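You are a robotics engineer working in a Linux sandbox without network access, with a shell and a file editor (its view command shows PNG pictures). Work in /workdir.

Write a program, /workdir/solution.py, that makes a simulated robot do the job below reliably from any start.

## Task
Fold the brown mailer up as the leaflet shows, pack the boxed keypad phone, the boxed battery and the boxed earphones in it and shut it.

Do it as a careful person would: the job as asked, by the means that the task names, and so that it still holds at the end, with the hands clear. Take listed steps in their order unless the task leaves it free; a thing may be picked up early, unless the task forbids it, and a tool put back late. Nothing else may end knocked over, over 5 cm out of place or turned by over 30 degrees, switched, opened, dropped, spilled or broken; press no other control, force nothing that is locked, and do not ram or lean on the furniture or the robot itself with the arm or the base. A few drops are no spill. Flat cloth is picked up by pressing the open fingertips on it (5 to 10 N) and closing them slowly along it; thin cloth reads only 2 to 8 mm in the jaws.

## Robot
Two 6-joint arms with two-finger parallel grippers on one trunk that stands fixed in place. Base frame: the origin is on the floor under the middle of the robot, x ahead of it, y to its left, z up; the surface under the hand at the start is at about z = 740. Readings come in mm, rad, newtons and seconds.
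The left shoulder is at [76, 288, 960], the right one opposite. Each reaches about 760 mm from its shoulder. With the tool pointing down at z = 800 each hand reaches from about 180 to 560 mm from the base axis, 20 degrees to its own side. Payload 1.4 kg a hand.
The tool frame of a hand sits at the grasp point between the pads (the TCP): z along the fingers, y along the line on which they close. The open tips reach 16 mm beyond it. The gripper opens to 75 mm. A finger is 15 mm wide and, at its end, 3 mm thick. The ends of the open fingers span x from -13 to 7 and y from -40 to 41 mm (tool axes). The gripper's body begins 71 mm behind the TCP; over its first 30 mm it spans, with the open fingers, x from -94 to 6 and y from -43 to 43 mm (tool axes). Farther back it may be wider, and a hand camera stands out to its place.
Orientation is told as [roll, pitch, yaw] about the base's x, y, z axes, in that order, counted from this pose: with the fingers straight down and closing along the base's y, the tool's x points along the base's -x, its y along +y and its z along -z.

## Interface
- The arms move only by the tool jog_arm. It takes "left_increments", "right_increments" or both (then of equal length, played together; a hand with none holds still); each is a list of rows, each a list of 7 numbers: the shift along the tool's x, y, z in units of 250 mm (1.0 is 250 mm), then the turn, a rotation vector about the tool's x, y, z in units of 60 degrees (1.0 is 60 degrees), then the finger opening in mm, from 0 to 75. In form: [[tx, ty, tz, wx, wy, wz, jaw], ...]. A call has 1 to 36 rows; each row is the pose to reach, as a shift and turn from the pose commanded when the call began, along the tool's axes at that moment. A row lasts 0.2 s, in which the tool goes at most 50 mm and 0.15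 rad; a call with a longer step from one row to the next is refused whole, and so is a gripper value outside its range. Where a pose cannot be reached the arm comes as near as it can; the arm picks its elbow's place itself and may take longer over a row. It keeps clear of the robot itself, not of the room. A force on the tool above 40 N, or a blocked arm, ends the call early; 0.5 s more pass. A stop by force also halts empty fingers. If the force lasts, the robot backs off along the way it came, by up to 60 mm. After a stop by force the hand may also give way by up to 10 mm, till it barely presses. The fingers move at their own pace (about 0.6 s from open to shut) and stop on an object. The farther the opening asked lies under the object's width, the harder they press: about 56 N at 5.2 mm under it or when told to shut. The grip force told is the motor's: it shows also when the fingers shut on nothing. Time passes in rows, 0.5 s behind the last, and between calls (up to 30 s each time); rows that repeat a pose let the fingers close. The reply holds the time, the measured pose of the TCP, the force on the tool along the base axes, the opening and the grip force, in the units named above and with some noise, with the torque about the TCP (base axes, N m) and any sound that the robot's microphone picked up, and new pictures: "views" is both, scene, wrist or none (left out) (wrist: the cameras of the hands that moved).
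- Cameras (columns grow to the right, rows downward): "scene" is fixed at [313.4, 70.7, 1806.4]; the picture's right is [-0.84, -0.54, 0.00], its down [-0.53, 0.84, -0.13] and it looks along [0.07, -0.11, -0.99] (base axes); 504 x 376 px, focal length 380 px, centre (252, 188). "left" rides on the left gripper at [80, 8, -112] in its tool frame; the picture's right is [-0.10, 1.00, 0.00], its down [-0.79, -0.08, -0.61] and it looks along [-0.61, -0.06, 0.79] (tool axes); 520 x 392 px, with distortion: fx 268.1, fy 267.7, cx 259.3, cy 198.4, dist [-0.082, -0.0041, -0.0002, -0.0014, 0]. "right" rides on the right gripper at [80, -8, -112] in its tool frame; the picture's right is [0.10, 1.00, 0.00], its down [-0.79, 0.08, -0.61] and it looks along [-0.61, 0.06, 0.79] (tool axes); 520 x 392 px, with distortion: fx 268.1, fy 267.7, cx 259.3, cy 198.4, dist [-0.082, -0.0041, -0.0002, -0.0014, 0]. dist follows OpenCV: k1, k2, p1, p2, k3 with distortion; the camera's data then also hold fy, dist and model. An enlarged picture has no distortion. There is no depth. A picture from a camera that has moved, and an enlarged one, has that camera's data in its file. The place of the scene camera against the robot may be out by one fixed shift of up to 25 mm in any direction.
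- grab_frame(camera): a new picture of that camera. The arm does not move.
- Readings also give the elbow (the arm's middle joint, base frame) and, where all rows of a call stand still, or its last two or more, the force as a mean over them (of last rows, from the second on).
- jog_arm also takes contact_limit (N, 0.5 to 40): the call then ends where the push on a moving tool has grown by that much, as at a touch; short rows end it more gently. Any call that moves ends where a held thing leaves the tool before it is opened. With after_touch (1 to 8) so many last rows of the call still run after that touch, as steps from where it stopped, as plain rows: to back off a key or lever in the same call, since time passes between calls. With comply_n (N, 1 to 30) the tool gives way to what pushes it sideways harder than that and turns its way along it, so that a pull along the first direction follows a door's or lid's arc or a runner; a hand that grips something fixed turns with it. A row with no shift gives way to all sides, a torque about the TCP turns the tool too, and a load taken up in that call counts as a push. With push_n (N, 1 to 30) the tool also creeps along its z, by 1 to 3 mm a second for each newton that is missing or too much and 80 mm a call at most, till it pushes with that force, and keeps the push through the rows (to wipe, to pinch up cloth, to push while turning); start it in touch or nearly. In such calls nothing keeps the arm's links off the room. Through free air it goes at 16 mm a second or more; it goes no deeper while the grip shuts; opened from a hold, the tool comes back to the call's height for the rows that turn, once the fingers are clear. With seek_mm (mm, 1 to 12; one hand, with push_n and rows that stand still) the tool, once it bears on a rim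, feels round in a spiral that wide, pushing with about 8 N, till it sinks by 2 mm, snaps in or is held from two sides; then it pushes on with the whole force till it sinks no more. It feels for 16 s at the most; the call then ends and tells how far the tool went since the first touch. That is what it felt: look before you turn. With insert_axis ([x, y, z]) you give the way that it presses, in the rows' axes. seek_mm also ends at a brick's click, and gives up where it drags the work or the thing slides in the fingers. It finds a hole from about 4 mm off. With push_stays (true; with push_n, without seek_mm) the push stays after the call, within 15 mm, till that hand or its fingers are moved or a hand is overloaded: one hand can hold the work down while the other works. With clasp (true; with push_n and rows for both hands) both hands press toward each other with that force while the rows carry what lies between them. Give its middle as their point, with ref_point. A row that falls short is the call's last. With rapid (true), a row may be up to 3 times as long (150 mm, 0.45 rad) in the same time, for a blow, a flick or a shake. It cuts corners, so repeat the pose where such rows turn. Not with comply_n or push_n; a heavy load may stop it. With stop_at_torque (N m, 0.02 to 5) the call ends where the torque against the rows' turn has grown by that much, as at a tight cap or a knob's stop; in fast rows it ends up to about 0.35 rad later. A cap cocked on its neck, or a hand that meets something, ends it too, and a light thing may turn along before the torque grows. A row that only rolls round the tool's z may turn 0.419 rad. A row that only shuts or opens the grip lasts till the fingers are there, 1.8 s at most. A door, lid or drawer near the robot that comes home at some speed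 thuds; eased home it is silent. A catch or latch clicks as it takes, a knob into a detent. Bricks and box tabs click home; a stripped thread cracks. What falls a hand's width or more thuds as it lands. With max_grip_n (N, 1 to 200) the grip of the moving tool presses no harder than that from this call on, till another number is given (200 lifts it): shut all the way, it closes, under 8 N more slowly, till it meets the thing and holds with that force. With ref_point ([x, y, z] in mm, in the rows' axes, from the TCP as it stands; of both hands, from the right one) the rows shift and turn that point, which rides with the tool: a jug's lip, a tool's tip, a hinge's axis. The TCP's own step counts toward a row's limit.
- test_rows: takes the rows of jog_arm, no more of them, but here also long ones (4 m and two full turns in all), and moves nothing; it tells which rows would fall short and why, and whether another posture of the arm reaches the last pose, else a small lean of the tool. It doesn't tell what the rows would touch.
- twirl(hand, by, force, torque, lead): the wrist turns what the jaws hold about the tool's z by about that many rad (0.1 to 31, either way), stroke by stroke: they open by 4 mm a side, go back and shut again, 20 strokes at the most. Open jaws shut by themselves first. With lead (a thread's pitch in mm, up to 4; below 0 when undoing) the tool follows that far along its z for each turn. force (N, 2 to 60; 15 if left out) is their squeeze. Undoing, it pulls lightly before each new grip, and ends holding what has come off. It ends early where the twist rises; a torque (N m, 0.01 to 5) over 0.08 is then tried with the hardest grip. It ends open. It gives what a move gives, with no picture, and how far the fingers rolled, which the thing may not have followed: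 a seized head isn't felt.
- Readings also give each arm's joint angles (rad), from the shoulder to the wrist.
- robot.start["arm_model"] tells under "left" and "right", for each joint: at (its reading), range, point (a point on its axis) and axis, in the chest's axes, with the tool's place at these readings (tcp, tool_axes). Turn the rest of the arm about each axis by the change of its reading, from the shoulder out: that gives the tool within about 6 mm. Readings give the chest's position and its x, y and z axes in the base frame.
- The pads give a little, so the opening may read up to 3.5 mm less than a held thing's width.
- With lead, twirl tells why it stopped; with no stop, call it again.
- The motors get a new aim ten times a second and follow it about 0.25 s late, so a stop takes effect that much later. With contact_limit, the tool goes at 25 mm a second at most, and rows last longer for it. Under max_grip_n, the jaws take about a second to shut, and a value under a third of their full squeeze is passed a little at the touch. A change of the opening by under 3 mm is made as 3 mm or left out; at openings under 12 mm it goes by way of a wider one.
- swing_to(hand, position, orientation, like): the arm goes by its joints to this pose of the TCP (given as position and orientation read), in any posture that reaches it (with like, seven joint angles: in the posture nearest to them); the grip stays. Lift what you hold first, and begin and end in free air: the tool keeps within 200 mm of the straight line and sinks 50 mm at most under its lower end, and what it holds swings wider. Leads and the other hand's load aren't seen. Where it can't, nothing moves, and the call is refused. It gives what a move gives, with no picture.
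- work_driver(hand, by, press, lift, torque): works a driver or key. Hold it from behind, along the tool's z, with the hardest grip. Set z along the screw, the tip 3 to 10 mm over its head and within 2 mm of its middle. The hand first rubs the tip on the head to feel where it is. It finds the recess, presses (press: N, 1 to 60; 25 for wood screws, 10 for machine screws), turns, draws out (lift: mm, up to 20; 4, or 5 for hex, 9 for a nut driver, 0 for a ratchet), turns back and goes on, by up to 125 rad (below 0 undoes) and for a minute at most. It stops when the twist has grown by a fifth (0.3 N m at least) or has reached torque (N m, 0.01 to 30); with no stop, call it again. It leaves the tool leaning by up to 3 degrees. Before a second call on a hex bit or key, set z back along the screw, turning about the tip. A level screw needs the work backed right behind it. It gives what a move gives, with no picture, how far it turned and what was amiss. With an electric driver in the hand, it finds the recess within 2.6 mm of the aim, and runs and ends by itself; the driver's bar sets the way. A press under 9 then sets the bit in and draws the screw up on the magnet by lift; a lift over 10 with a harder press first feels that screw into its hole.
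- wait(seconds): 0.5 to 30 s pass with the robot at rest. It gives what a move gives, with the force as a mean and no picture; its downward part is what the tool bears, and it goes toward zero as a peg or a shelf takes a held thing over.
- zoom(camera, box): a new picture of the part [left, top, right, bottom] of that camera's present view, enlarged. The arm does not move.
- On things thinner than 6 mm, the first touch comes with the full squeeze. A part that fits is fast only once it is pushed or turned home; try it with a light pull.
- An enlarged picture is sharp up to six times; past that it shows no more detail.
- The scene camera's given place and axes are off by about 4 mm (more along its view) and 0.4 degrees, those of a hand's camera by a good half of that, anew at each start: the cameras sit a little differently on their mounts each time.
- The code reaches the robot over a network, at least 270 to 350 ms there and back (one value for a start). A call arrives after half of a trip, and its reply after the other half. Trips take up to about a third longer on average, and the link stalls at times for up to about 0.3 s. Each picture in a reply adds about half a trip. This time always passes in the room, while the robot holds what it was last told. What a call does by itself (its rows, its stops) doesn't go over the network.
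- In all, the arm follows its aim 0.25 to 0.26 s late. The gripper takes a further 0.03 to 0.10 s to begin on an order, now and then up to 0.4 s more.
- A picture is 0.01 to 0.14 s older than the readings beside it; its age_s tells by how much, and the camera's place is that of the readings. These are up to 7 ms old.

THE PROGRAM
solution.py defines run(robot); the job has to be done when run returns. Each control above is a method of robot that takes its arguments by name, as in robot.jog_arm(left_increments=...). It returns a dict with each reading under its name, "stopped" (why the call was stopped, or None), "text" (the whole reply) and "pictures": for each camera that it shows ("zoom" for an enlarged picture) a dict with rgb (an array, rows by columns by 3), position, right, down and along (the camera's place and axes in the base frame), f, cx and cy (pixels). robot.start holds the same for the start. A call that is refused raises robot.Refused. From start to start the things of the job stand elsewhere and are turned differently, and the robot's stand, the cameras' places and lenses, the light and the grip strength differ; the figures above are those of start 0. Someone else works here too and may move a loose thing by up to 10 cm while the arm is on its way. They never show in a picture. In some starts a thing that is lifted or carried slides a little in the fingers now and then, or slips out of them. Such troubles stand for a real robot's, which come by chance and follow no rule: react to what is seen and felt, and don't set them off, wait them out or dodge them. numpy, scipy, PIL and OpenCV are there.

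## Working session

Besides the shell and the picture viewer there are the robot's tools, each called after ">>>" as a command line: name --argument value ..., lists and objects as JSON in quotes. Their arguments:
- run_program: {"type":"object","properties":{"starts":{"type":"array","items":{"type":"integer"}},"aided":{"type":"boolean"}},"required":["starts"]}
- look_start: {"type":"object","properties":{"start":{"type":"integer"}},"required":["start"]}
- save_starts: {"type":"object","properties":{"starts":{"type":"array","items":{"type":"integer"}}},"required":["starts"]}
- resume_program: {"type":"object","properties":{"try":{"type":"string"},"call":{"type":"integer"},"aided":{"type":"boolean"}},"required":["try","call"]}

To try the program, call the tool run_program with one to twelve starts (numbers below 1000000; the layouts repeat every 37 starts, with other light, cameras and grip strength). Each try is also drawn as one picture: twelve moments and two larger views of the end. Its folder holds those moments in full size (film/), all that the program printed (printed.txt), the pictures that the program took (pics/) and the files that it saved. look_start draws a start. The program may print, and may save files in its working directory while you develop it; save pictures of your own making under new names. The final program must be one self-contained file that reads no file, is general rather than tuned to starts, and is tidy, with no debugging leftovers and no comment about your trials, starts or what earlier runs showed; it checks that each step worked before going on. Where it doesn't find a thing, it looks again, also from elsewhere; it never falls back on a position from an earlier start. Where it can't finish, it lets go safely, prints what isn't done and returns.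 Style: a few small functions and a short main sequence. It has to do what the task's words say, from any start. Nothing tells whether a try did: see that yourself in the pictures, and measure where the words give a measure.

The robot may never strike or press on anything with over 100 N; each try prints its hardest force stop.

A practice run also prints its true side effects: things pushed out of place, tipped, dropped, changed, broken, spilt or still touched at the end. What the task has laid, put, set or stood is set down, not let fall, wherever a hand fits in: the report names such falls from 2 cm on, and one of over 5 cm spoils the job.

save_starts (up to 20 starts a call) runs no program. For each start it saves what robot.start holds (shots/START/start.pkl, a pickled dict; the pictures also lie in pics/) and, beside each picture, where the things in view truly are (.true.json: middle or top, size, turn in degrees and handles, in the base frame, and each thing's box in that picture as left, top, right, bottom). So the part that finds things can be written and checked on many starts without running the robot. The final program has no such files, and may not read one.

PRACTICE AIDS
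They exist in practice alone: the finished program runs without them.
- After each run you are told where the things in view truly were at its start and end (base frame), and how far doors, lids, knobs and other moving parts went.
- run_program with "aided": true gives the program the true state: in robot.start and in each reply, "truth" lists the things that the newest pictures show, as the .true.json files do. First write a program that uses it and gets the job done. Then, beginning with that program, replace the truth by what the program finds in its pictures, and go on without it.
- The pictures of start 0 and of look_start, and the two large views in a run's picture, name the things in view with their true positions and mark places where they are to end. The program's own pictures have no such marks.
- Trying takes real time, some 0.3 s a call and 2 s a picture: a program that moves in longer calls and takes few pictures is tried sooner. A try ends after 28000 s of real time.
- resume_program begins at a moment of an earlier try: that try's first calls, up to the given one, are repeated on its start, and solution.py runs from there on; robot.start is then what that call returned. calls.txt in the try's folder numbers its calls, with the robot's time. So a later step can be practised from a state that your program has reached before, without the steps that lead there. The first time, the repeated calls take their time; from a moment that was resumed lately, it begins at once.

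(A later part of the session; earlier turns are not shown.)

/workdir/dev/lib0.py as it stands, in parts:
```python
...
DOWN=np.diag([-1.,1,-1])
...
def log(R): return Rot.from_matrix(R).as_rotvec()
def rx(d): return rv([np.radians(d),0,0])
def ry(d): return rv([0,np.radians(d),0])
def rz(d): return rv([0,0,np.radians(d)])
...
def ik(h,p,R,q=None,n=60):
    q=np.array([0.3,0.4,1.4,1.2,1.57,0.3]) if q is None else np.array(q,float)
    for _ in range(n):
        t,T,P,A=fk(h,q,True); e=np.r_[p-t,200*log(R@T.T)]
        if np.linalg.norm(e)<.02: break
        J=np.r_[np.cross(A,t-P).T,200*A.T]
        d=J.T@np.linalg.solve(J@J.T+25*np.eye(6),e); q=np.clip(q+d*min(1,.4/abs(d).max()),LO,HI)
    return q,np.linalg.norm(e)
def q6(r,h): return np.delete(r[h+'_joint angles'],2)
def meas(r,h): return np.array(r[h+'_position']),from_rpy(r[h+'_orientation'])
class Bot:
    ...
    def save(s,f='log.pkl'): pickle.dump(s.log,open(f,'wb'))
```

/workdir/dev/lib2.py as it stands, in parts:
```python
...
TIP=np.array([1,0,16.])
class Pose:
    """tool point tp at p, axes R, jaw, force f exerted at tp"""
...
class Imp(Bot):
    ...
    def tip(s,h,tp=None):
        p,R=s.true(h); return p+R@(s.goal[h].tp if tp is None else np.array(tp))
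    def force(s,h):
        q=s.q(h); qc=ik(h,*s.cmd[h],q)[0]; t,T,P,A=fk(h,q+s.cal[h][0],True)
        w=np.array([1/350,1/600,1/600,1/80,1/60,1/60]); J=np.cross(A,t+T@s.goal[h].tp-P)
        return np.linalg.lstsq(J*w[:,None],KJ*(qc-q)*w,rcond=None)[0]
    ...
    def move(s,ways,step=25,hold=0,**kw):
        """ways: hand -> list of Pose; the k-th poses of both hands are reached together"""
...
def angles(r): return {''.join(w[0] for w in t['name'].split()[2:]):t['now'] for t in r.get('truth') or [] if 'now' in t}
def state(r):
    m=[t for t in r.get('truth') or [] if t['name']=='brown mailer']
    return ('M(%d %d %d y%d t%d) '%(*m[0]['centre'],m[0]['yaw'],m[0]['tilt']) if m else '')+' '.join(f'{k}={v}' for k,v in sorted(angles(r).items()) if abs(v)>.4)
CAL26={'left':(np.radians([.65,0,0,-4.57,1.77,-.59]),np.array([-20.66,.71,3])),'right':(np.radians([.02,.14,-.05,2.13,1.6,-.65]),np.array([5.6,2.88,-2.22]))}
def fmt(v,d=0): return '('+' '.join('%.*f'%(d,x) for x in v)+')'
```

View /workdir/dev/a.png

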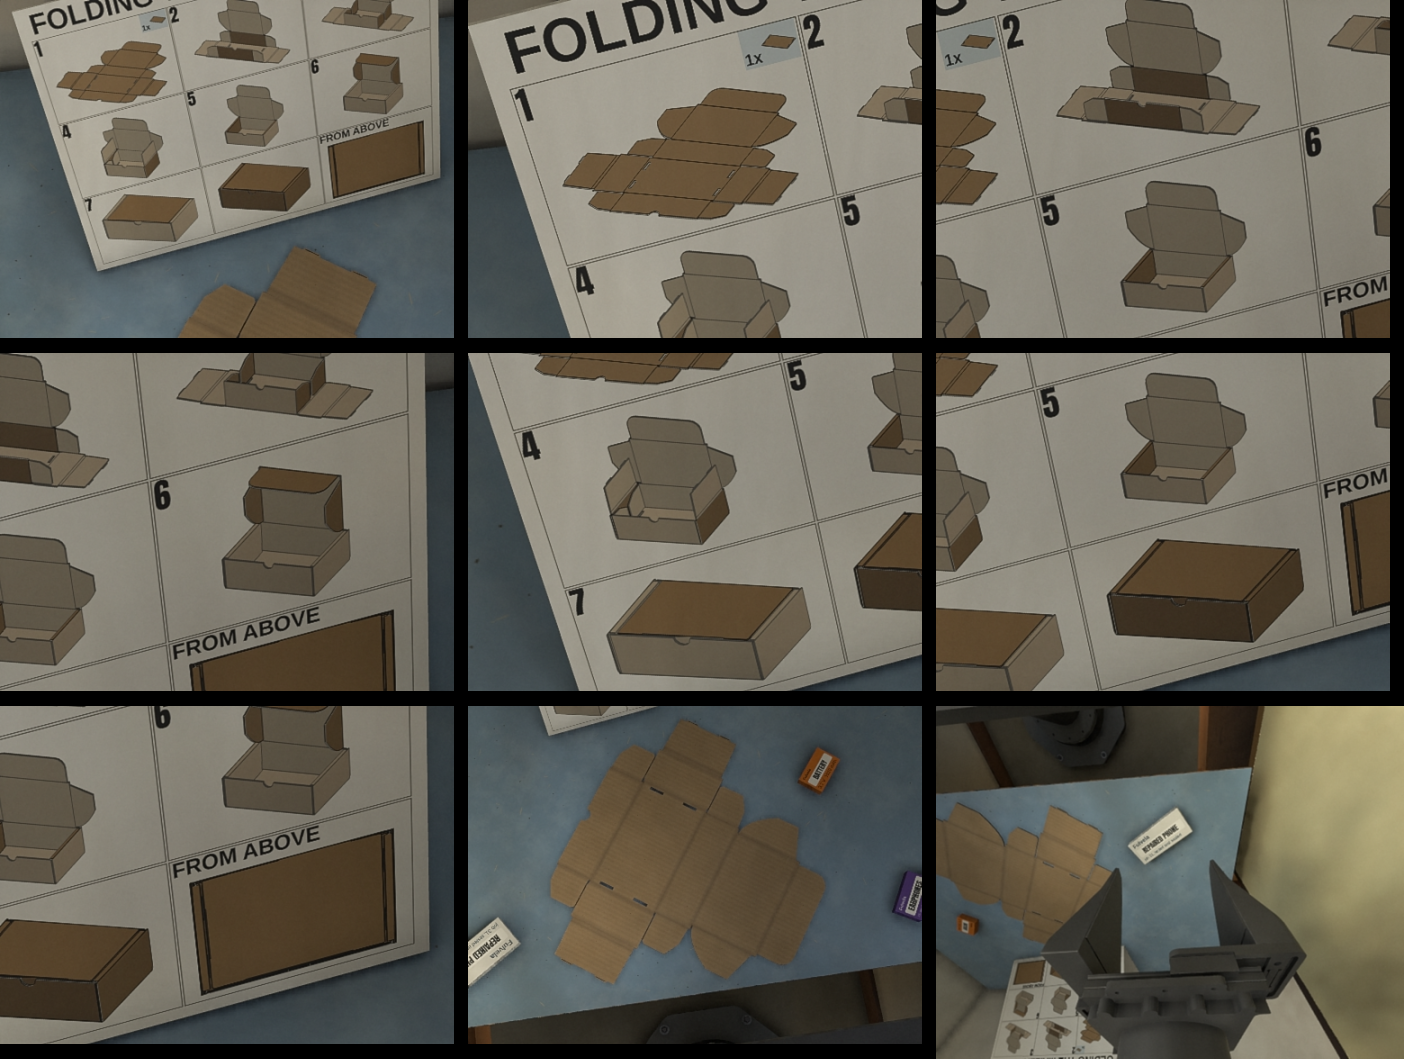

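View /workdir/runs/012_start26/film.png

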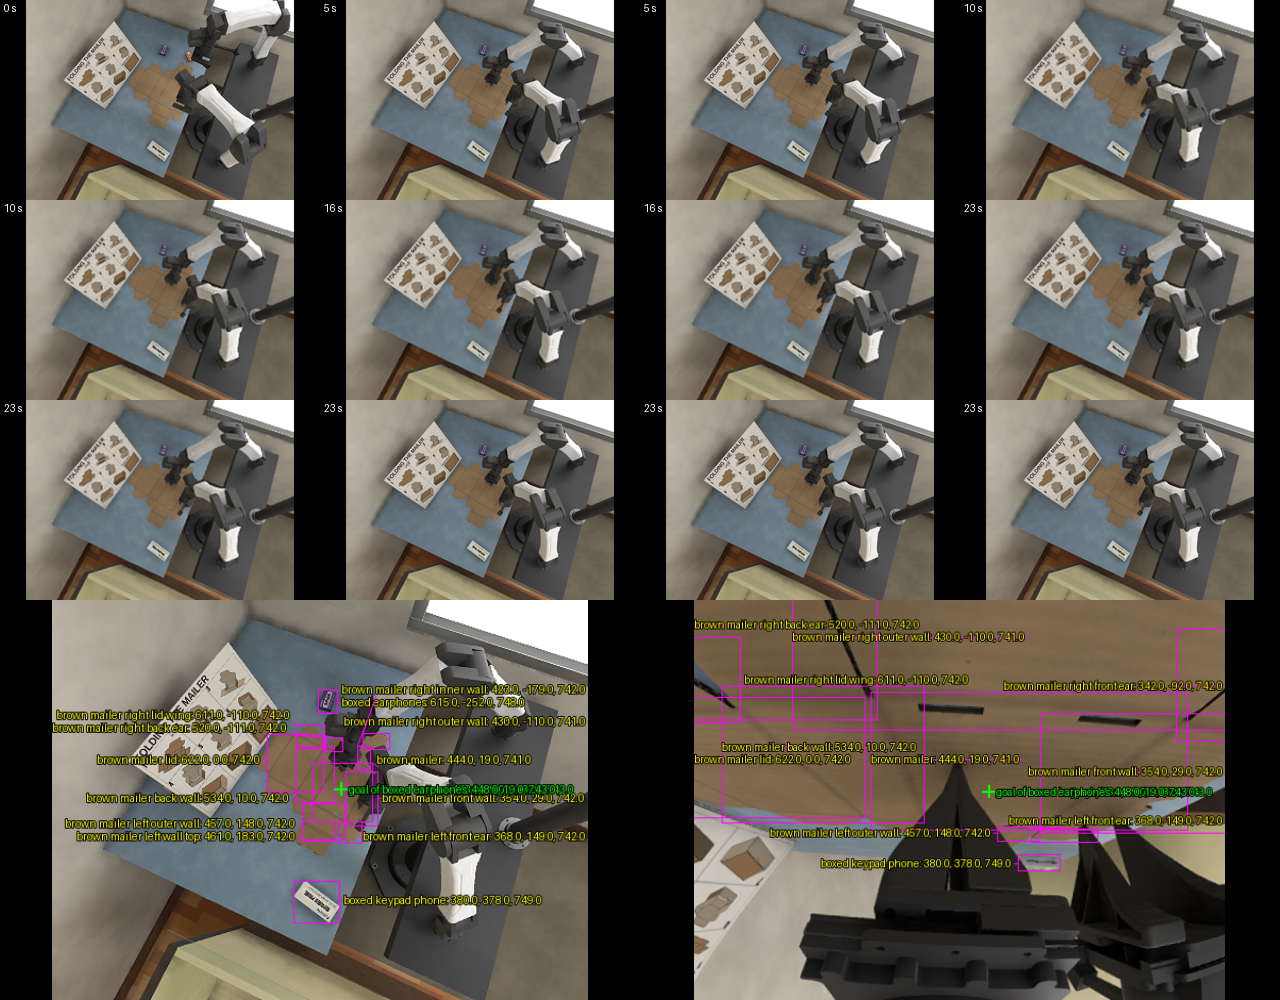

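```bash
cd /workdir; cat > dev/e8.py <<'EOF'
import os,time
def run(robot):
    print('pid',os.getpid(),os.getcwd(),time.time(),os.path.exists('/workdir/dev/lib0.py'))
    b=Imp(robot,CAL26); Rb=rz(-93.9); O=np.array([440,18,740.])
    def P(p,R,jaw,tp=TIP,f=(0,0,0)): return Pose(O+Rb@p,R,jaw,tp,Rb@f)
    def rep(tag,h):
        print(tag,fmt(Rb.T@(b.tip(h)-O),1),'F',fmt(Rb.T@b.force(h),1),state(b.last))
    RR=rz(80)@ry(-40)@DOWN
    RL=ry(-15)@rz(-94)@DOWN
    sg=np.sign((Rb.T@RL[:,1])[1]); tp=(1,-sg*15,16)
    H=lambda f:P((25,35,3),RR,0,(6,0,16),f)
    b.move({'right':[P((25,35,80),RR,0),H((0,0,0)),H((0,0,-20))],'left':[P((-45,-140,80),RL,30,tp)]},hold=2); rep('press','right')
    def L(tag,*pts,step=8,hf=None,**kw):
        w={'left':[P((-45,v,z),RL,30,tp,(0,fv,fz)) for v,z,fv,fz in pts]}
        if hf is not None: w['right']=[H((0,-hf,-20))]
        b.move(w,step=step,**kw); rep(tag,'left')
    def arc(r,a,off=0,fr=0,ft=0): a=np.radians(a); c,s=np.cos(a),np.sin(a); return (-59-r*c-off*s,1.5+r*s-off*c,fr*c+ft*s,-fr*s+ft*c)
    L('down',(-128,8,0,0),(-128,1,0,-1),(-128,1,0,-3))
    z0=b.tip('left')[2]-740
    L('in',(-124,z0,1,-2),(-122,z0,2,-2),(-122,z0,3,-2),hf=1)
    L('in',(-122,z0,4,-2),(-122,z0,5,-2),(-122,z0,6,-2),hf=2)
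    for fz in(-1,0,.5,1,1.5): L('lift',(-122,z0,6,fz))
    for a in (5,10,15,25,35,45): L('up',arc(62.5,a,0,6,1+a/45))
    L('back',arc(70,40),arc(80,35),(-140,10,0,0),hf=0)
    ok=angles(b.last)['fw']>8
    tp=(1,-sg*1,16); RL=ry(-15)@rz(-94)@ry(-25)@DOWN
    def L(tag,*pts,step=8,hf=None,**kw):
        w={'left':[P((-55,v,z),RL,0,tp,(0,fv,fz)) for v,z,fv,fz in pts]}
        b.move(w,step=step,**kw); rep(tag,'left')
    for k,a in enumerate((60,90,90,120,150,180,180)):
        if not ok: break
        if k==0: L('close',(-140,10,0,0),(-140,10,0,0),(-130,5,0,0),(-105,7,0,0))
        L('fold%d'%a,*[arc(42,x,4,0,x/30) for x in np.arange(max(20,a/2-15),a+1,15)],arc(42,a,4,0,a/30*(1+(k==6))),hold=1,views='both' if a==150 else 'none')
        if k==2: print(state(robot.wait(seconds=15)))
        L('off',*[arc(42,x,4) for x in np.arange(a,a/2-30,-15)],step=12)
    robot.grab_frame(camera='scene')
    b.save(); print(time.time())
EOF
cat dev/lib0.py dev/lib2.py dev/e8.py > solution.py
```

```text
(no output)
```

>>> run_program --starts '[26,26]' --aided true

```text
start 26: the program ran to its end; ended at 28 s after 17 calls; force stops 0; side effects: post mailer is still touched; picture: runs/013_start26/film.png
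truly, at the start (base frame, mm): brown mailer middle [440.0, 18.0, 741.0], turned -94.0 degrees; boxed keypad phone middle [380.0, 378.0, 749.0], turned -12.0 degrees; brown mailer inside top [444.0, 18.0, 743.0], turned -94.0 degrees; boxed battery middle [430.0, -277.0, 748.0], turned -48.0 degrees; boxed earphones middle [615.0, -252.0, 748.0], turned -84.0 degrees; brown mailer left front ear middle [359.0, 145.0, 741.0], turned to -0.0 degrees (shut 90.0, open 0.0); brown mailer front wall middle [350.0, 24.0, 741.0], turned to 0.0 degrees (shut 90.0, open 0.0); brown mailer right front ear middle [343.0, -97.0, 741.0], turned to -0.0 degrees (shut 90.0, open 0.0); brown mailer left outer wall middle [449.0, 148.0, 741.0], turned to -0.0 degrees (shut 90.0, open 0.0); brown mailer left wall top middle [451.0, 183.0, 741.0], turned to 0.0 degrees (shut 90.0, open 0.0); brown mailer right wall top middle [429.0, -146.0, 741.0], turned to 0.0 degrees (shut 90.0, open 0.0); brown mailer left inner wall middle [454.0, 217.0, 741.0], turned to 0.0 degrees (shut 90.0, open 0.0); brown mailer right outer wall middle [432.0, -111.0, 741.0], turned to -0.0 degrees (shut 90.0, open 0.0); brown mailer right inner wall middle [427.0, -180.0, 741.0], turned to 0.0 degrees (shut 90.0, open 0.0); brown mailer left back ear middle [537.0, 133.0, 741.0], turned to 0.0 degrees (shut 90.0, open 0.0); brown mailer back wall middle [531.0, 12.0, 741.0], turned to -0.0 degrees (shut 90.0, open 0.0)
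truly, at the end (base frame, mm): brown mailer middle [441.0, 18.0, 741.0], turned -94.0 degrees; boxed keypad phone middle [380.0, 378.0, 749.0], turned -12.0 degrees; brown mailer inside top [445.0, 18.0, 743.0], turned -94.0 degrees; boxed battery middle [430.0, -277.0, 748.0], turned -48.0 degrees; boxed earphones middle [615.0, -252.0, 748.0], turned -84.0 degrees; brown mailer front wall middle [351.0, 25.0, 742.0], turned to 0.1 degrees (shut 90.0, open 0.0); brown mailer back wall middle [531.0, 12.0, 742.0], turned to 0.0 degrees (shut 90.0, open 0.0); brown mailer left front ear middle [361.0, 146.0, 742.0], turned to -0.0 degrees (shut 90.0, open 0.0); brown mailer right outer wall middle [432.0, -111.0, 742.0], turned to 0.0 degrees (shut 90.0, open 0.0); brown mailer right back ear middle [521.0, -109.0, 742.0], turned to 0.0 degrees (shut 90.0, open 0.0); brown mailer right wall top middle [429.0, -146.0, 742.0], turned to -0.0 degrees (shut 90.0, open 0.0); brown mailer right front ear middle [343.0, -96.0, 742.0], turned to 0.0 degrees (shut 90.0, open 0.0); brown mailer lid middle [620.0, 5.0, 742.0], turned to -0.0 degrees (shut 90.0, open 0.0); brown mailer left outer wall middle [450.0, 148.0, 742.0], turned to 0.0 degrees (shut 90.0, open 0.0); brown mailer left back ear middle [539.0, 133.0, 742.0], turned to 0.0 degrees (shut 90.0, open 0.0); brown mailer right lid wing middle [613.0, -105.0, 742.0], turned to 0.0 degrees (shut 90.0, open 0.0)
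truly, parts that move: brown mailer left front ear turns from 90 (shut) to 0 (open) degrees: -0 at the start, -0 to -0 on the way, -0 at the end; brown mailer front wall turns from 90 (shut) to 0 (open) degrees: 0 at the start, 0 to 6.2 on the way, 0.1 at the end; brown mailer right front ear turns from 90 (shut) to 0 (open) degrees: -0 at the start, -0 to -0 on the way, 0 at the end; brown mailer left outer wall turns from 90 (shut) to 0 (open) degrees: -0 at the start, -0 to -0 on the way, 0 at the end; brown mailer left wall top turns from 90 (shut) to 0 (open) degrees: 0 at the start, 0 to 0 on the way, -0 at the end; brown mailer right wall top turns from 90 (shut) to 0 (open) degrees: 0 at the start, 0 to 0 on the way, -0 at the end; brown mailer left inner wall turns from 90 (shut) to 0 (open) degrees: 0 at the start, 0 to 0 on the way, 0 at the end; brown mailer right outer wall turns from 90 (shut) to 0 (open) degrees: -0 at the start, -0 to -0 on the way, 0 at the end
pid 2111 /workdir/runs/013_start26 1798286571.875746 True
press (30.1 29.5 -3.9) F (0.1 -0.2 -18.5) M(440 18 741 y-94 t0) 
down (-44.7 -130.3 1.1) F (-0.1 0.7 -3.6) M(440 18 741 y-94 t0) 
in (-43.5 -121.7 1.2) F (-0.2 2.8 -2.1) M(440 18 741 y-94 t0) 
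in (-42.6 -120.8 1.5) F (-0.3 5.8 -2.1) M(440 18 741 y-94 t0) 
lift (-42.4 -120.7 1.7) F (-0.3 5.9 -1.0) M(440 18 741 y-94 t0) 
lift (-42.5 -120.7 1.5) F (-0.3 5.8 0.1) M(440 18 741 y-94 t0) 
lift (-42.5 -120.5 1.9) F (-0.3 6.0 0.2) M(441 18 741 y-94 t0) 
lift (-42.6 -120.6 1.9) F (-0.3 6.0 0.8) M(441 18 741 y-94 t0) 
lift (-42.7 -120.4 2.0) F (-0.3 5.9 1.3) M(441 18 741 y-94 t0) fw=0.6
up (-42.8 -120.4 4.1) F (-0.2 5.3 2.2) M(441 18 741 y-94 t0) fw=2.3
up (-42.9 -119.9 8.9) F (-0.1 5.5 2.1) M(441 18 741 y-94 t0) fw=6.2
up (-35.5 -86.5 27.3) F (0.1 0.8 1.7) M(441 18 741 y-94 t0) 
up (-32.8 -79.0 38.2) F (-0.1 0.0 0.8) M(441 18 741 y-94 t0) 
up (-35.2 -75.6 44.8) F (0.1 -0.3 0.7) M(441 18 741 y-94 t0) 
up (-35.7 -70.8 51.5) F (0.1 -0.1 0.3) M(441 18 741 y-94 t0) 
back (-44.3 -139.5 11.4) F (-0.2 0.3 -0.2) M(441 18 741 y-94 t0) 
1798286621.4832819
```

```bash
cd /workdir; python3 - <<'EOF'
s=open('dev/e8.py').read()
a=s.index("    L('down'"); z=s.index("    ok=angles")
s=s[:a]+'''    for lean,F,angs in ((10,7,(4,10,18,28,39,50)),(10,10,(4,10,18,28,39,50)),(0,10,(4,10,18,28,39,50)),(20,10,(10,25,40,50))):
        RL=ry(-lean)@rz(-94)@DOWN; print('try',lean,F)
        L('down',(-128,8,0,0),(-128,1,0,-1),(-128,1,0,-3))
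        z0=b.tip('left')[2]-740
        L('in',(-124,z0,1,-2),(-122,z0,2,-2),(-122,z0,3,-2),(-122,z0,5,-2),(-122,z0,7,-2),(-122,z0,F,-1),hf=3)
        L('up',(-122,z0,F,.5),*[arc(62.5,a,0,F,2+a/50) for a in angs],step=30)
        up=angles(b.last)['fw']>20
        L('back',arc(62.5,50,0,1,1),arc(72,45),arc(80,35),(-140,10,0,0),hf=0)
        if up: break
'''+s[z:]
s=s.replace("    print('pid',os.getpid(),os.getcwd(),time.time(),os.path.exists('/workdir/dev/lib0.py'))\n","")
open('dev/e9.py','w').write(s)
EOF
cat dev/lib0.py dev/lib2.py dev/e9.py > solution.py
```

```text
(no output)
```

>>> run_program --starts '[26]' --aided true

```text
start 26: the program ran to its end; ended at 47 s after 18 calls; force stops 0; side effects: post mailer is still touched; picture: runs/014_start26/film.png
truly, at the start (base frame, mm): brown mailer middle [440.0, 18.0, 741.0], turned -94.0 degrees; boxed keypad phone middle [380.0, 378.0, 749.0], turned -12.0 degrees; brown mailer inside top [444.0, 18.0, 743.0], turned -94.0 degrees; boxed battery middle [430.0, -277.0, 748.0], turned -48.0 degrees; boxed earphones middle [615.0, -252.0, 748.0], turned -84.0 degrees; brown mailer left front ear middle [359.0, 145.0, 741.0], turned to -0.0 degrees (shut 90.0, open 0.0); brown mailer front wall middle [350.0, 24.0, 741.0], turned to 0.0 degrees (shut 90.0, open 0.0); brown mailer right front ear middle [343.0, -97.0, 741.0], turned to -0.0 degrees (shut 90.0, open 0.0); brown mailer left outer wall middle [449.0, 148.0, 741.0], turned to -0.0 degrees (shut 90.0, open 0.0); brown mailer left wall top middle [451.0, 183.0, 741.0], turned to 0.0 degrees (shut 90.0, open 0.0); brown mailer right wall top middle [429.0, -146.0, 741.0], turned to 0.0 degrees (shut 90.0, open 0.0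); brown mailer left inner wall middle [454.0, 217.0, 741.0], turned to 0.0 degrees (shut 90.0, open 0.0); brown mailer right outer wall middle [432.0, -111.0, 741.0], turned to -0.0 degrees (shut 90.0, open 0.0); brown mailer right inner wall middle [427.0, -180.0, 741.0], turned to 0.0 degrees (shut 90.0, open 0.0); brown mailer left back ear middle [537.0, 133.0, 741.0], turned to 0.0 degrees (shut 90.0, open 0.0); brown mailer back wall middle [531.0, 12.0, 741.0], turned to -0.0 degrees (shut 90.0, open 0.0)
truly, at the end (base frame, mm): brown mailer middle [458.0, 20.0, 741.0], turned -97.0 degrees; boxed keypad phone middle [380.0, 378.0, 749.0], turned -12.0 degrees; brown mailer inside top [462.0, 19.0, 743.0], turned -97.0 degrees; boxed battery middle [430.0, -277.0, 748.0], turned -48.0 degrees; boxed earphones middle [615.0, -252.0, 748.0], turned -84.0 degrees; brown mailer front wall middle [369.0, 31.0, 742.0], turned to 0.7 degrees (shut 90.0, open 0.0); brown mailer back wall middle [548.0, 8.0, 741.0], turned to 0.0 degrees (shut 90.0, open 0.0); brown mailer right outer wall middle [442.0, -109.0, 742.0], turned to 0.0 degrees (shut 90.0, open 0.0); brown mailer right back ear middle [532.0, -112.0, 742.0], turned to 0.0 degrees (shut 90.0, open 0.0); brown mailer left front ear middle [385.0, 151.0, 742.0], turned to 0.0 degrees (shut 90.0, open 0.0); brown mailer right wall top middle [438.0, -144.0, 742.0], turned to -0.0 degrees (shut 90.0, open 0.0); brown mailer right front ear middle [355.0, -89.0, 742.0], turned to 0.0 degrees (shut 90.0, open 0.0); brown mailer left outer wall middle [474.0, 149.0, 741.0], turned to 0.0 degrees (shut 90.0, open 0.0); brown mailer right inner wall middle [433.0, -178.0, 742.0], turned to -0.0 degrees (shut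 90.0, open 0.0); brown mailer lid middle [636.0, -3.0, 741.0], turned to 0.0 degrees (shut 90.0, open 0.0); brown mailer left back ear middle [562.0, 129.0, 742.0], turned to 0.0 degrees (shut 90.0, open 0.0)
truly, parts that move: brown mailer left front ear turns from 90 (shut) to 0 (open) degrees: -0 at the start, -0 to -0 on the way, 0 at the end; brown mailer front wall turns from 90 (shut) to 0 (open) degrees: 0 at the start, 0 to 1.3 on the way, 0.7 at the end; brown mailer right front ear turns from 90 (shut) to 0 (open) degrees: -0 at the start, -0 to -0 on the way, 0 at the end; brown mailer left outer wall turns from 90 (shut) to 0 (open) degrees: -0 at the start, -0 to -0 on the way, 0 at the end; brown mailer left wall top turns from 90 (shut) to 0 (open) degrees: 0 at the start, 0 to 0 on the way, -0 at the end; brown mailer right wall top turns from 90 (shut) to 0 (open) degrees: 0 at the start, 0 to 0 on the way, -0 at the end; brown mailer left inner wall turns from 90 (shut) to 0 (open) degrees: 0 at the start, 0 to 0 on the way, 0 at the end; brown mailer right outer wall turns from 90 (shut) to 0 (open) degrees: -0 at the start, -0 to -0 on the way, 0 at the end
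press (30.1 29.5 -3.9) F (0.1 -0.2 -18.5) M(440 18 741 y-94 t0) 
try 10 7
down (-46.2 -130.8 1.0) F (0.1 0.5 -3.5) M(440 18 741 y-94 t0) 
STOP stopped in row 6 (right hand): the arm was blocked (hand on something outside); the commanded pose is now the measured one
in (-44.3 -109.5 3.9) F (0.0 0.0 0.0) M(441 19 742 y-94 t0) 
left  row 8 (row 8: the arm would meet the other arm; short by 6.0 mm and 0.017 rad)
up (-32.3 -60.0 51.8) F (-0.8 -2.0 0.6) M(457 18 741 y-96 t0) fw=1.3
STOP stopped in row 15 (right hand): the arm was blocked (hand on something outside); the commanded pose is now the measured one
back (-41.0 -122.8 9.2) F (0.0 0.0 0.0) M(457 18 742 y-96 t0) fw=1.3
try 10 10
down (-44.2 -130.1 1.1) F (-0.2 0.3 -3.7) M(457 18 741 y-96 t0) fw=1.3
STOP stopped in row 11 (right hand): the arm was blocked (hand on something outside); the commanded pose is now the measured one
in (-39.6 -95.8 4.9) F (0.0 0.0 0.0) M(458 19 741 y-96 t0) fw=1.2
left  row 6 (row 6: the arm would meet the other arm; short by 5.0 mm and 0.017 rad)
up (-25.1 -43.2 40.8) F (-1.7 -8.1 2.4) M(462 19 741 y-97 t0) fw=0.7
right row 1 (row 1: the arm would meet the other arm; short by 24.0 mm and 0.07 rad)
back (-28.0 -48.4 41.2) F (2.8 -12.8 2.1) M(462 19 741 y-97 t0) fw=0.7
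try 0 10
left  row 1 (row 1: the arm would meet the other arm; short by 7.0 mm and 0.07 rad)
down (-27.1 -48.2 42.9) F (0.2 -9.4 -19.7) M(462 19 741 y-97 t0) fw=0.7
in (-14.9 -6.2 131.7) F (-0.2 3.0 -30.9) M(458 20 741 y-97 t0) fw=0.7
left  row 3 (row 3: the arm would meet the other arm; short by 6.0 mm and 0.0 rad)
up (-13.2 7.5 123.1) F (-1.1 2.3 -35.1) M(458 19 741 y-97 t0) fw=0.7
back (-20.9 -56.7 33.5) F (-1.6 -16.2 -15.4) M(458 19 741 y-97 t0) fw=0.7
try 20 10
down (-25.3 -44.7 21.4) F (-0.8 -20.3 -18.3) M(458 20 741 y-97 t0) fw=0.7
in (-9.8 -11.8 101.0) F (-1.7 1.7 -36.5) M(458 20 741 y-97 t0) fw=0.7
up (-18.1 -11.5 110.6) F (-2.2 3.1 -36.8) M(458 20 741 y-97 t0) fw=0.7
back (-24.6 -58.0 32.0) F (-2.1 -19.8 -20.4) M(458 20 741 y-97 t0) fw=0.7
1798286828.3838658
```

```bash
cd /workdir; cat > dev/an5.py <<'EOF'
import sys; sys.path.insert(0,'dev')
from lib0 import *
for f in sys.argv[1:]:
    L=pickle.load(open(f'runs/{f}/log.pkl','rb'))
    for r in L[:8]:
        s=''
        for h in('left','right'):
            p,R=meas(r,h); pc,Rc=r['cmd'][h]; q=ik(h,p,R,q6(r,h))[0]; qc=ik(h,pc,Rc,q)[0]
            s+=f" {h[0]} e={np.linalg.norm(pc-p):.0f} a={np.linalg.norm(log(Rc@R.T)):.2f} dq={(qc-q).round(2)} F={np.array(r[h+'_force']).round(0)}"
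        print(r['time'],s,bool(r['stopped']))
    print(L[2]['text'][:900])
EOF
python3 dev/an5.py 013_start26 014_start26
```

```text
5.6  l e=1 a=0.01 dq=[ 0.  0. -0. -0.  0. -0.] F=[ 1. -1.  1.] r e=115 a=0.34 dq=[-0.    0.11  0.07  0.14  0.1   0.  ] F=[-0.  0. 19.] False
8.9  l e=8 a=0.02 dq=[-0.    0.01  0.01 -0.01 -0.01 -0.  ] F=[-1. -1.  4.] r e=115 a=0.34 dq=[-0.    0.11  0.07  0.15  0.09 -0.  ] F=[ 1. -0. 18.] False
10.4  l e=16 a=0.05 dq=[-0.01  0.   -0.01 -0.04  0.02 -0.01] F=[-4.  1.  2.] r e=119 a=0.36 dq=[-0.    0.11  0.07  0.17  0.08  0.  ] F=[ 1. -0. 18.] False
11.9  l e=36 a=0.13 dq=[-0.02 -0.   -0.02 -0.1   0.06 -0.02] F=[-6. -1.  2.] r e=124 a=0.38 dq=[0.   0.11 0.07 0.18 0.07 0.01] F=[ 3.  2. 17.] False
13.1  l e=38 a=0.14 dq=[-0.02 -0.01 -0.02 -0.1   0.07 -0.02] F=[-3. -3. -2.] r e=124 a=0.38 dq=[0.   0.11 0.07 0.18 0.07 0.01] F=[ 2.  1. 18.] False
14.1  l e=41 a=0.15 dq=[-0.02 -0.01 -0.02 -0.1   0.07 -0.03] F=[-6.  0. -0.] r e=124 a=0.38 dq=[0.   0.11 0.07 0.18 0.07 0.01] F=[ 2.  1. 18.] False
15.3  l e=42 a=0.15 dq=[-0.02 -0.01 -0.02 -0.1   0.07 -0.03] F=[-7.  1. -0.] r e=124 a=0.38 dq=[0.   0.11 0.07 0.18 0.07 0.01] F=[ 3.  1. 18.] False
16.4  l e=43 a=0.16 dq=[-0.02 -0.01 -0.02 -0.1   0.08 -0.03] F=[-6.  1. -1.] r e=124 a=0.38 dq=[0.   0.11 0.07 0.18 0.07 0.01] F=[ 2.  1. 17.] False
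time: 10.4
left_position: [338.5, 80.7, 755.3]
left_orientation: [0.189, 0.045, -1.625]
left_force: [-4.3, 1.1, 2.4]
left_wrist_torque: [0.03, 0.02, 0.04]
left_grip_width: 29.9
left_grip_force: 1.3
left_joint angles: [0.833, 0.648, 0.0, 1.958, 0.433, 1.735, -0.805]
left_elbow: [181.1, 167.0, 1169.9]
right_position: [463.0, -13.8, 758.4]
right_orientation: [0.017, -0.71, 1.387]
right_force: [0.8, -0.2, 18.5]
right_wrist_torque: [0.05, -0.11, -0.02]
right_grip_width: 0.0
right_grip_force: 45.5
right_joint angles: [0.496, 0.834, 0.0, 1.658, 0.171, 1.026, -0.763]
right_elbow: [250.0, -197.9, 1137.3]
left joints allow a turn about the tool's z of: [1.222, -2.967]
right joints allow a turn about the tool's z of: [2.967, -1.222]
chest position: [-0.3, -0.1, 960.0]
chest axes: [[1.0, 0.0, 0.0004], [0.0, 1.0, 0.0], [-0.0004, 0.0, 1.0]]
5.6  l e=1 a=0.01 dq=[ 0.  0. -0. -0.  0. -0.] F=[ 1. -1.  1.] r e=115 a=0.34 dq=[-0.    0.11  0.07  0.14  0.1   0.  ] F=[-0.  0. 19.] False
8.9  l e=6 a=0.01 dq=[-0.    0.01  0.01 -0.02 -0.01 -0.  ] F=[-0. -1.  4.] r e=115 a=0.34 dq=[-0.    0.11  0.07  0.15  0.1   0.  ] F=[-0. -1. 18.] False
11.5  l e=0 a=0.00 dq=[0. 0. 0. 0. 0. 0.] F=[-0.  0.  0.] r e=0 a=0.00 dq=[0. 0. 0. 0. 0. 0.] F=[2. 0. 0.] True
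14.0  l e=6 a=0.03 dq=[-0.01  0.01 -0.05  0.06 -0.02 -0.01] F=[-1.  0. -0.] r e=5 a=0.03 dq=[-0.   -0.    0.   -0.03 -0.02  0.  ] F=[ 1. -1.  2.] False
18.4  l e=0 a=0.00 dq=[0. 0. 0. 0. 0. 0.] F=[1. 1. 0.] r e=0 a=0.00 dq=[0. 0. 0. 0. 0. 0.] F=[1. 1. 1.] True
20.1  l e=7 a=0.02 dq=[-0.    0.01  0.   -0.01 -0.01 -0.  ] F=[ 1. -2.  3.] r e=6 a=0.03 dq=[-0.    0.   -0.   -0.02 -0.01 -0.  ] F=[-0.  1.  1.] False
23.7  l e=0 a=0.00 dq=[0. 0. 0. 0. 0. 0.] F=[-1.  0. -0.] r e=0 a=0.00 dq=[0. 0. 0. 0. 0. 0.] F=[0. 0. 0.] True
25.8  l e=18 a=0.11 dq=[-0.03 -0.01 -0.1   0.2  -0.07 -0.02] F=[ 0.  0. -0.] r e=3 a=0.02 dq=[-0.   -0.    0.   -0.02 -0.01  0.  ] F=[0. 0. 1.] False
time: 11.5
left_position: [337.1, 81.4, 755.9]
left_orientation: [0.093, 0.04, -1.62]
left_force: [-0.2, 0.0, 0.5]
left_wrist_torque: [0.05, 0.05, 0.0]
left_grip_width: 29.8
left_grip_force: 0.1
left_joint angles: [0.803, 0.679, 0.0, 1.883, 0.539, 1.663, -0.82]
left_elbow: [189.1, 166.1, 1165.0]
right_position: [472.3, -6.8, 768.4]
right_orientation: [-0.023, -0.758, 1.422]
right_force: [2.4, 0.0, 0.4]
right_wrist_torque: [0.06, -0.07, 0.07]
right_grip_width: 0.0
right_grip_force: 46.4
right_joint angles: [0.492, 0.826, 0.0, 1.651, 0.134, 1.004, -0.764]
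right_elbow: [249.0, -199.1, 1139.0]
left joints allow a turn about the tool's z of: [1.222, -2.967]
right joints allow a turn about the tool's z of: [2.094, -1.222]
chest position: [-0.0, -0.1, 960.0]
chest axes: [[1.0, -0.0001, 0.0], [0.0001, 1.0, 0.0], [0.0, 0.0, 1.0]]
stops so far: 1
stopped in row 6 (right hand): the arm was blocked 
```

```bash
cd /workdir; python3 - <<'EOF'
s=open('dev/e8.py').read()
a=s.index("    L('down'"); z=s.index("    ok=angles")
s=s[:a]+'''    for lean,F,angs in ((15,6,(5,12,22,34,48)),(5,6,(5,12,22,34,48)),(5,8,(8,20,34,48)),(25,7,(8,20,34,48))):
        RL=ry(-lean)@rz(-94)@DOWN; print('try',lean,F)
        L('down',(-127,8,0,0),(-127,1,0,-1),(-127,1,0,-3))
        z0=b.tip('left')[2]-740
        L('in',(-124,z0,1,-2.5),(-122,z0,2,-2.5),(-122,z0,3,-2.5),hf=0)
        L('in',(-122,z0,4,-2.5),(-122,z0,5,-2.5),(-122,z0,F,-2),(-122,z0,F,-1),hf=0)
        L('up',(-122,z0,F,.5),*[arc(62.5,a,0,F,1.5+a/50) for a in angs],step=30)
        up=angles(b.last)['fw']>20
        L('back',arc(62.5,50,0,1,1),arc(72,45),arc(80,35),(-140,10,0,0),hf=0)
        if up: break
'''+s[z:]
s=s.replace("    print('pid',os.getpid(),os.getcwd(),time.time(),os.path.exists('/workdir/dev/lib0.py'))\n","")
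s=s.replace("state(b.last))\n    RR","state(b.last))\n        if b.last['stopped']: b.save(); raise SystemExit\n    RR").replace('-20','-18')
open('dev/e9.py','w').write(s)
EOF
cat dev/lib0.py dev/lib2.py dev/e9.py > solution.py
```

```text
(no output)
```

>>> run_program --starts '[26]' --aided true

```text
start 26: the program ran to its end; ended at 49 s after 22 calls; force stops 0; side effects: post mailer is still touched; picture: runs/015_start26/film.png
truly, at the start (base frame, mm): brown mailer middle [440.0, 18.0, 741.0], turned -94.0 degrees; boxed keypad phone middle [380.0, 378.0, 749.0], turned -12.0 degrees; brown mailer inside top [444.0, 18.0, 743.0], turned -94.0 degrees; boxed battery middle [430.0, -277.0, 748.0], turned -48.0 degrees; boxed earphones middle [615.0, -252.0, 748.0], turned -84.0 degrees; brown mailer left front ear middle [359.0, 145.0, 741.0], turned to -0.0 degrees (shut 90.0, open 0.0); brown mailer front wall middle [350.0, 24.0, 741.0], turned to 0.0 degrees (shut 90.0, open 0.0); brown mailer right front ear middle [343.0, -97.0, 741.0], turned to -0.0 degrees (shut 90.0, open 0.0); brown mailer left outer wall middle [449.0, 148.0, 741.0], turned to -0.0 degrees (shut 90.0, open 0.0); brown mailer left wall top middle [451.0, 183.0, 741.0], turned to 0.0 degrees (shut 90.0, open 0.0); brown mailer right wall top middle [429.0, -146.0, 741.0], turned to 0.0 degrees (shut 90.0, open 0.0); brown mailer left inner wall middle [454.0, 217.0, 741.0], turned to 0.0 degrees (shut 90.0, open 0.0); brown mailer right outer wall middle [432.0, -111.0, 741.0], turned to -0.0 degrees (shut 90.0, open 0.0); brown mailer right inner wall middle [427.0, -180.0, 741.0], turned to 0.0 degrees (shut 90.0, open 0.0); brown mailer left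 back ear middle [537.0, 133.0, 741.0], turned to 0.0 degrees (shut 90.0, open 0.0); brown mailer back wall middle [531.0, 12.0, 741.0], turned to -0.0 degrees (shut 90.0, open 0.0)
truly, at the end (base frame, mm): brown mailer middle [451.0, 18.0, 741.0], turned -99.0 degrees; boxed keypad phone middle [380.0, 378.0, 749.0], turned -12.0 degrees; brown mailer inside top [455.0, 18.0, 743.0], turned -99.0 degrees; boxed battery middle [430.0, -277.0, 748.0], turned -48.0 degrees; boxed earphones middle [615.0, -252.0, 748.0], turned -84.0 degrees; brown mailer front wall middle [362.0, 33.0, 742.0], turned to 0.2 degrees (shut 90.0, open 0.0); brown mailer back wall middle [541.0, 4.0, 742.0], turned to 0.0 degrees (shut 90.0, open 0.0); brown mailer right outer wall middle [431.0, -110.0, 742.0], turned to 0.6 degrees (shut 90.0, open 0.0); brown mailer right back ear middle [521.0, -115.0, 742.0], turned to 0.0 degrees (shut 90.0, open 0.0); brown mailer left front ear middle [382.0, 152.0, 742.0], turned to 0.0 degrees (shut 90.0, open 0.0); brown mailer right wall top middle [426.0, -144.0, 742.0], turned to -0.0 degrees (shut 90.0, open 0.0); brown mailer right front ear middle [344.0, -87.0, 742.0], turned to 0.0 degrees (shut 90.0, open 0.0); brown mailer lid middle [629.0, -10.0, 742.0], turned to -0.0 degrees (shut 90.0, open 0.0); brown mailer left back ear middle [558.0, 124.0, 742.0], turned to 0.1 degrees (shut 90.0, open 0.0); brown mailer left outer wall middle [472.0, 147.0, 742.0], turned to 0.1 degrees (shut 90.0, open 0.0); brown mailer right lid wing middle [612.0, -119.0, 742.0], turned to 0.0 degrees (shut 90.0, open 0.0)
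truly, parts that move: brown mailer left front ear turns from 90 (shut) to 0 (open) degrees: -0 at the start, -0 to -0 on the way, 0 at the end; brown mailer front wall turns from 90 (shut) to 0 (open) degrees: 0 at the start, 0 to 0.4 on the way, 0.2 at the end; brown mailer right front ear turns from 90 (shut) to 0 (open) degrees: -0 at the start, -0 to -0 on the way, 0 at the end; brown mailer left outer wall turns from 90 (shut) to 0 (open) degrees: -0 at the start, -0 to 0.2 on the way, 0.1 at the end; brown mailer left wall top turns from 90 (shut) to 0 (open) degrees: 0 at the start, 0 to 0 on the way, -0 at the end; brown mailer right wall top turns from 90 (shut) to 0 (open) degrees: 0 at the start, 0 to 0 on the way, -0 at the end; brown mailer left inner wall turns from 90 (shut) to 0 (open) degrees: 0 at the start, 0 to 0 on the way, 0 at the end; brown mailer right outer wall turns from 90 (shut) to 0 (open) degrees: -0 at the start, -0 to 0.6 on the way, 0.6 at the end
press (29.5 29.6 -3.3) F (0.2 -0.3 -16.3) M(440 18 741 y-94 t0) 
try 15 6
down (-45.3 -129.5 1.1) F (-0.1 0.5 -3.7) M(440 18 741 y-94 t0) 
in (-43.4 -121.8 1.3) F (-0.3 2.9 -2.6) M(440 18 741 y-94 t0) 
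in (-43.2 -120.3 1.9) F (-0.2 5.8 -1.1) M(441 18 741 y-94 t0) 
up (-34.4 -70.9 54.3) F (-0.5 0.3 -0.1) M(444 18 741 y-96 t0) 
back (-44.9 -140.8 11.3) F (-0.3 0.2 -0.3) M(444 18 741 y-96 t0) 
try 5 6
down (-45.5 -130.2 0.9) F (-0.1 0.3 -3.3) M(444 18 741 y-96 t0) 
in (-42.0 -117.3 1.1) F (-0.2 2.4 -2.2) M(444 18 741 y-96 t0) 
in (-41.2 -116.3 1.1) F (-0.2 5.2 -0.7) M(444 18 741 y-96 t0) 
up (-35.0 -62.2 51.8) F (-0.3 -0.1 0.2) M(446 19 741 y-97 t0) 
back (-45.7 -137.5 12.0) F (0.0 -0.2 -0.4) M(446 19 741 y-97 t0) 
try 5 8
down (-45.3 -128.5 0.8) F (-0.1 0.1 -2.9) M(446 19 741 y-97 t0) 
in (-42.5 -114.9 0.9) F (-0.1 1.8 -1.8) M(446 19 741 y-97 t0) 
in (-43.9 -109.1 1.6) F (0.5 6.0 -0.2) M(449 18 741 y-98 t0) row=0.5
up (-33.4 -55.3 50.8) F (-0.2 0.2 0.1) M(451 18 741 y-99 t0) row=0.6
back (-46.1 -138.1 11.7) F (0.1 -0.1 -0.4) M(451 18 741 y-99 t0) row=0.6
try 25 7
down (-44.9 -128.4 2.1) F (-0.1 0.8 -4.0) M(451 18 741 y-99 t0) row=0.6
in (-40.2 -113.1 4.5) F (-0.4 0.7 -0.6) M(451 18 741 y-99 t0) row=0.6
in (-31.9 -86.6 17.3) F (-0.0 -0.1 1.0) M(451 18 741 y-99 t0) row=0.6
up (-37.1 -74.0 53.9) F (0.2 -0.1 0.4) M(451 18 741 y-99 t0) row=0.6
back (-44.2 -140.2 10.6) F (-0.2 0.2 0.3) M(451 18 741 y-99 t0) row=0.6
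1798287026.3022234
```

```bash
cd /workdir; cat > dev/e10.py <<'EOF'
def run(robot):
    b=Imp(robot,CAL26); Rb=rz(-93.9); O=np.array([440,18,740.])
    def P(p,R,jaw,tp=TIP,f=(0,0,0)): return Pose(O+Rb@p,R,jaw,tp,Rb@f)
    def rep(tag,h):
        print(tag,fmt(Rb.T@(b.tip(h)-O),1),'F',fmt(Rb.T@b.force(h),1),state(b.last)[14:])
        if b.last['stopped']: b.save(); raise SystemExit
    RR=rz(86)@ry(-30)@DOWN
    RL=rz(-3.9)@rx(-15)@DOWN; jaw=40; tp=(1,jaw/2,16)
    H=lambda f:P((70,-88,3),RR,0,(6,0,16),f)
    b.move({'right':[P((70,-88,80),RR,0),H((0,0,0)),H((0,0,-15))],'left':[P((-165,-88,80),RL,jaw,tp)]},hold=2); rep('press','right')
    def L(tag,*pts,step=8,**kw):
        b.move({'left':[P((u,-88,z),RL,jaw,tp,(fu,0,fz)) for u,z,fu,fz in pts]},step=step,**kw); rep(tag,'left')
    def arc(r,a,off=0,fr=0,ft=0): a=np.radians(a); c,s=np.cos(a),np.sin(a); return (-95-r*c-off*s,1.5+r*s-off*c,fr*c+ft*s,-fr*s+ft*c)
    L('down',(-155,8,0,0),(-155,1,0,-1),(-155,1,0,-3))
    z0=b.tip('left')[2]-740; F=4.5
    L('in',(-152,z0,1,-2),(-150,z0,2,-2),(-149.5,z0,3,-2))
    L('in',(-149.5,z0,4,-2),(-149.5,z0,F,-1),(-149.5,z0,F,0))
    for a in (2,5,10,20,30,45): L('up',arc(54.5,a,0,F,1+a/90),step=2)
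    L('back',arc(54.5,45,0,1,1),arc(64,42),arc(75,30),(-170,6,0,0))
    if angles(b.last)['lfe']<8: return
    RL=rz(-3.9)@rx(-30)@DOWN; jaw=0; tp=(1,0,16)
    L('close',(-170,6,0,0),(-170,6,0,0),(-150,6,0,0),(-135,7,0,0))
    for k,a in enumerate((60,90,90,120,150,180,180)):
        L('fold%d'%a,*[arc(38,x,4,0,x/90) for x in np.arange(max(20,a/2-15),a+1,15)],arc(38,a,4,0,a/90+(k==5)*2+(k==6)*8),hold=1,views='both' if a==150 else 'none')
        if k==2: print(state(robot.wait(seconds=15)))
        L('off',*[arc(38,x,4) for x in np.arange(a,a/2-30,-15)],step=12)
    robot.grab_frame(camera='scene')
    b.save()
EOF
cat dev/lib0.py dev/lib2.py dev/e10.py > solution.py
```

```text
(no output)
```

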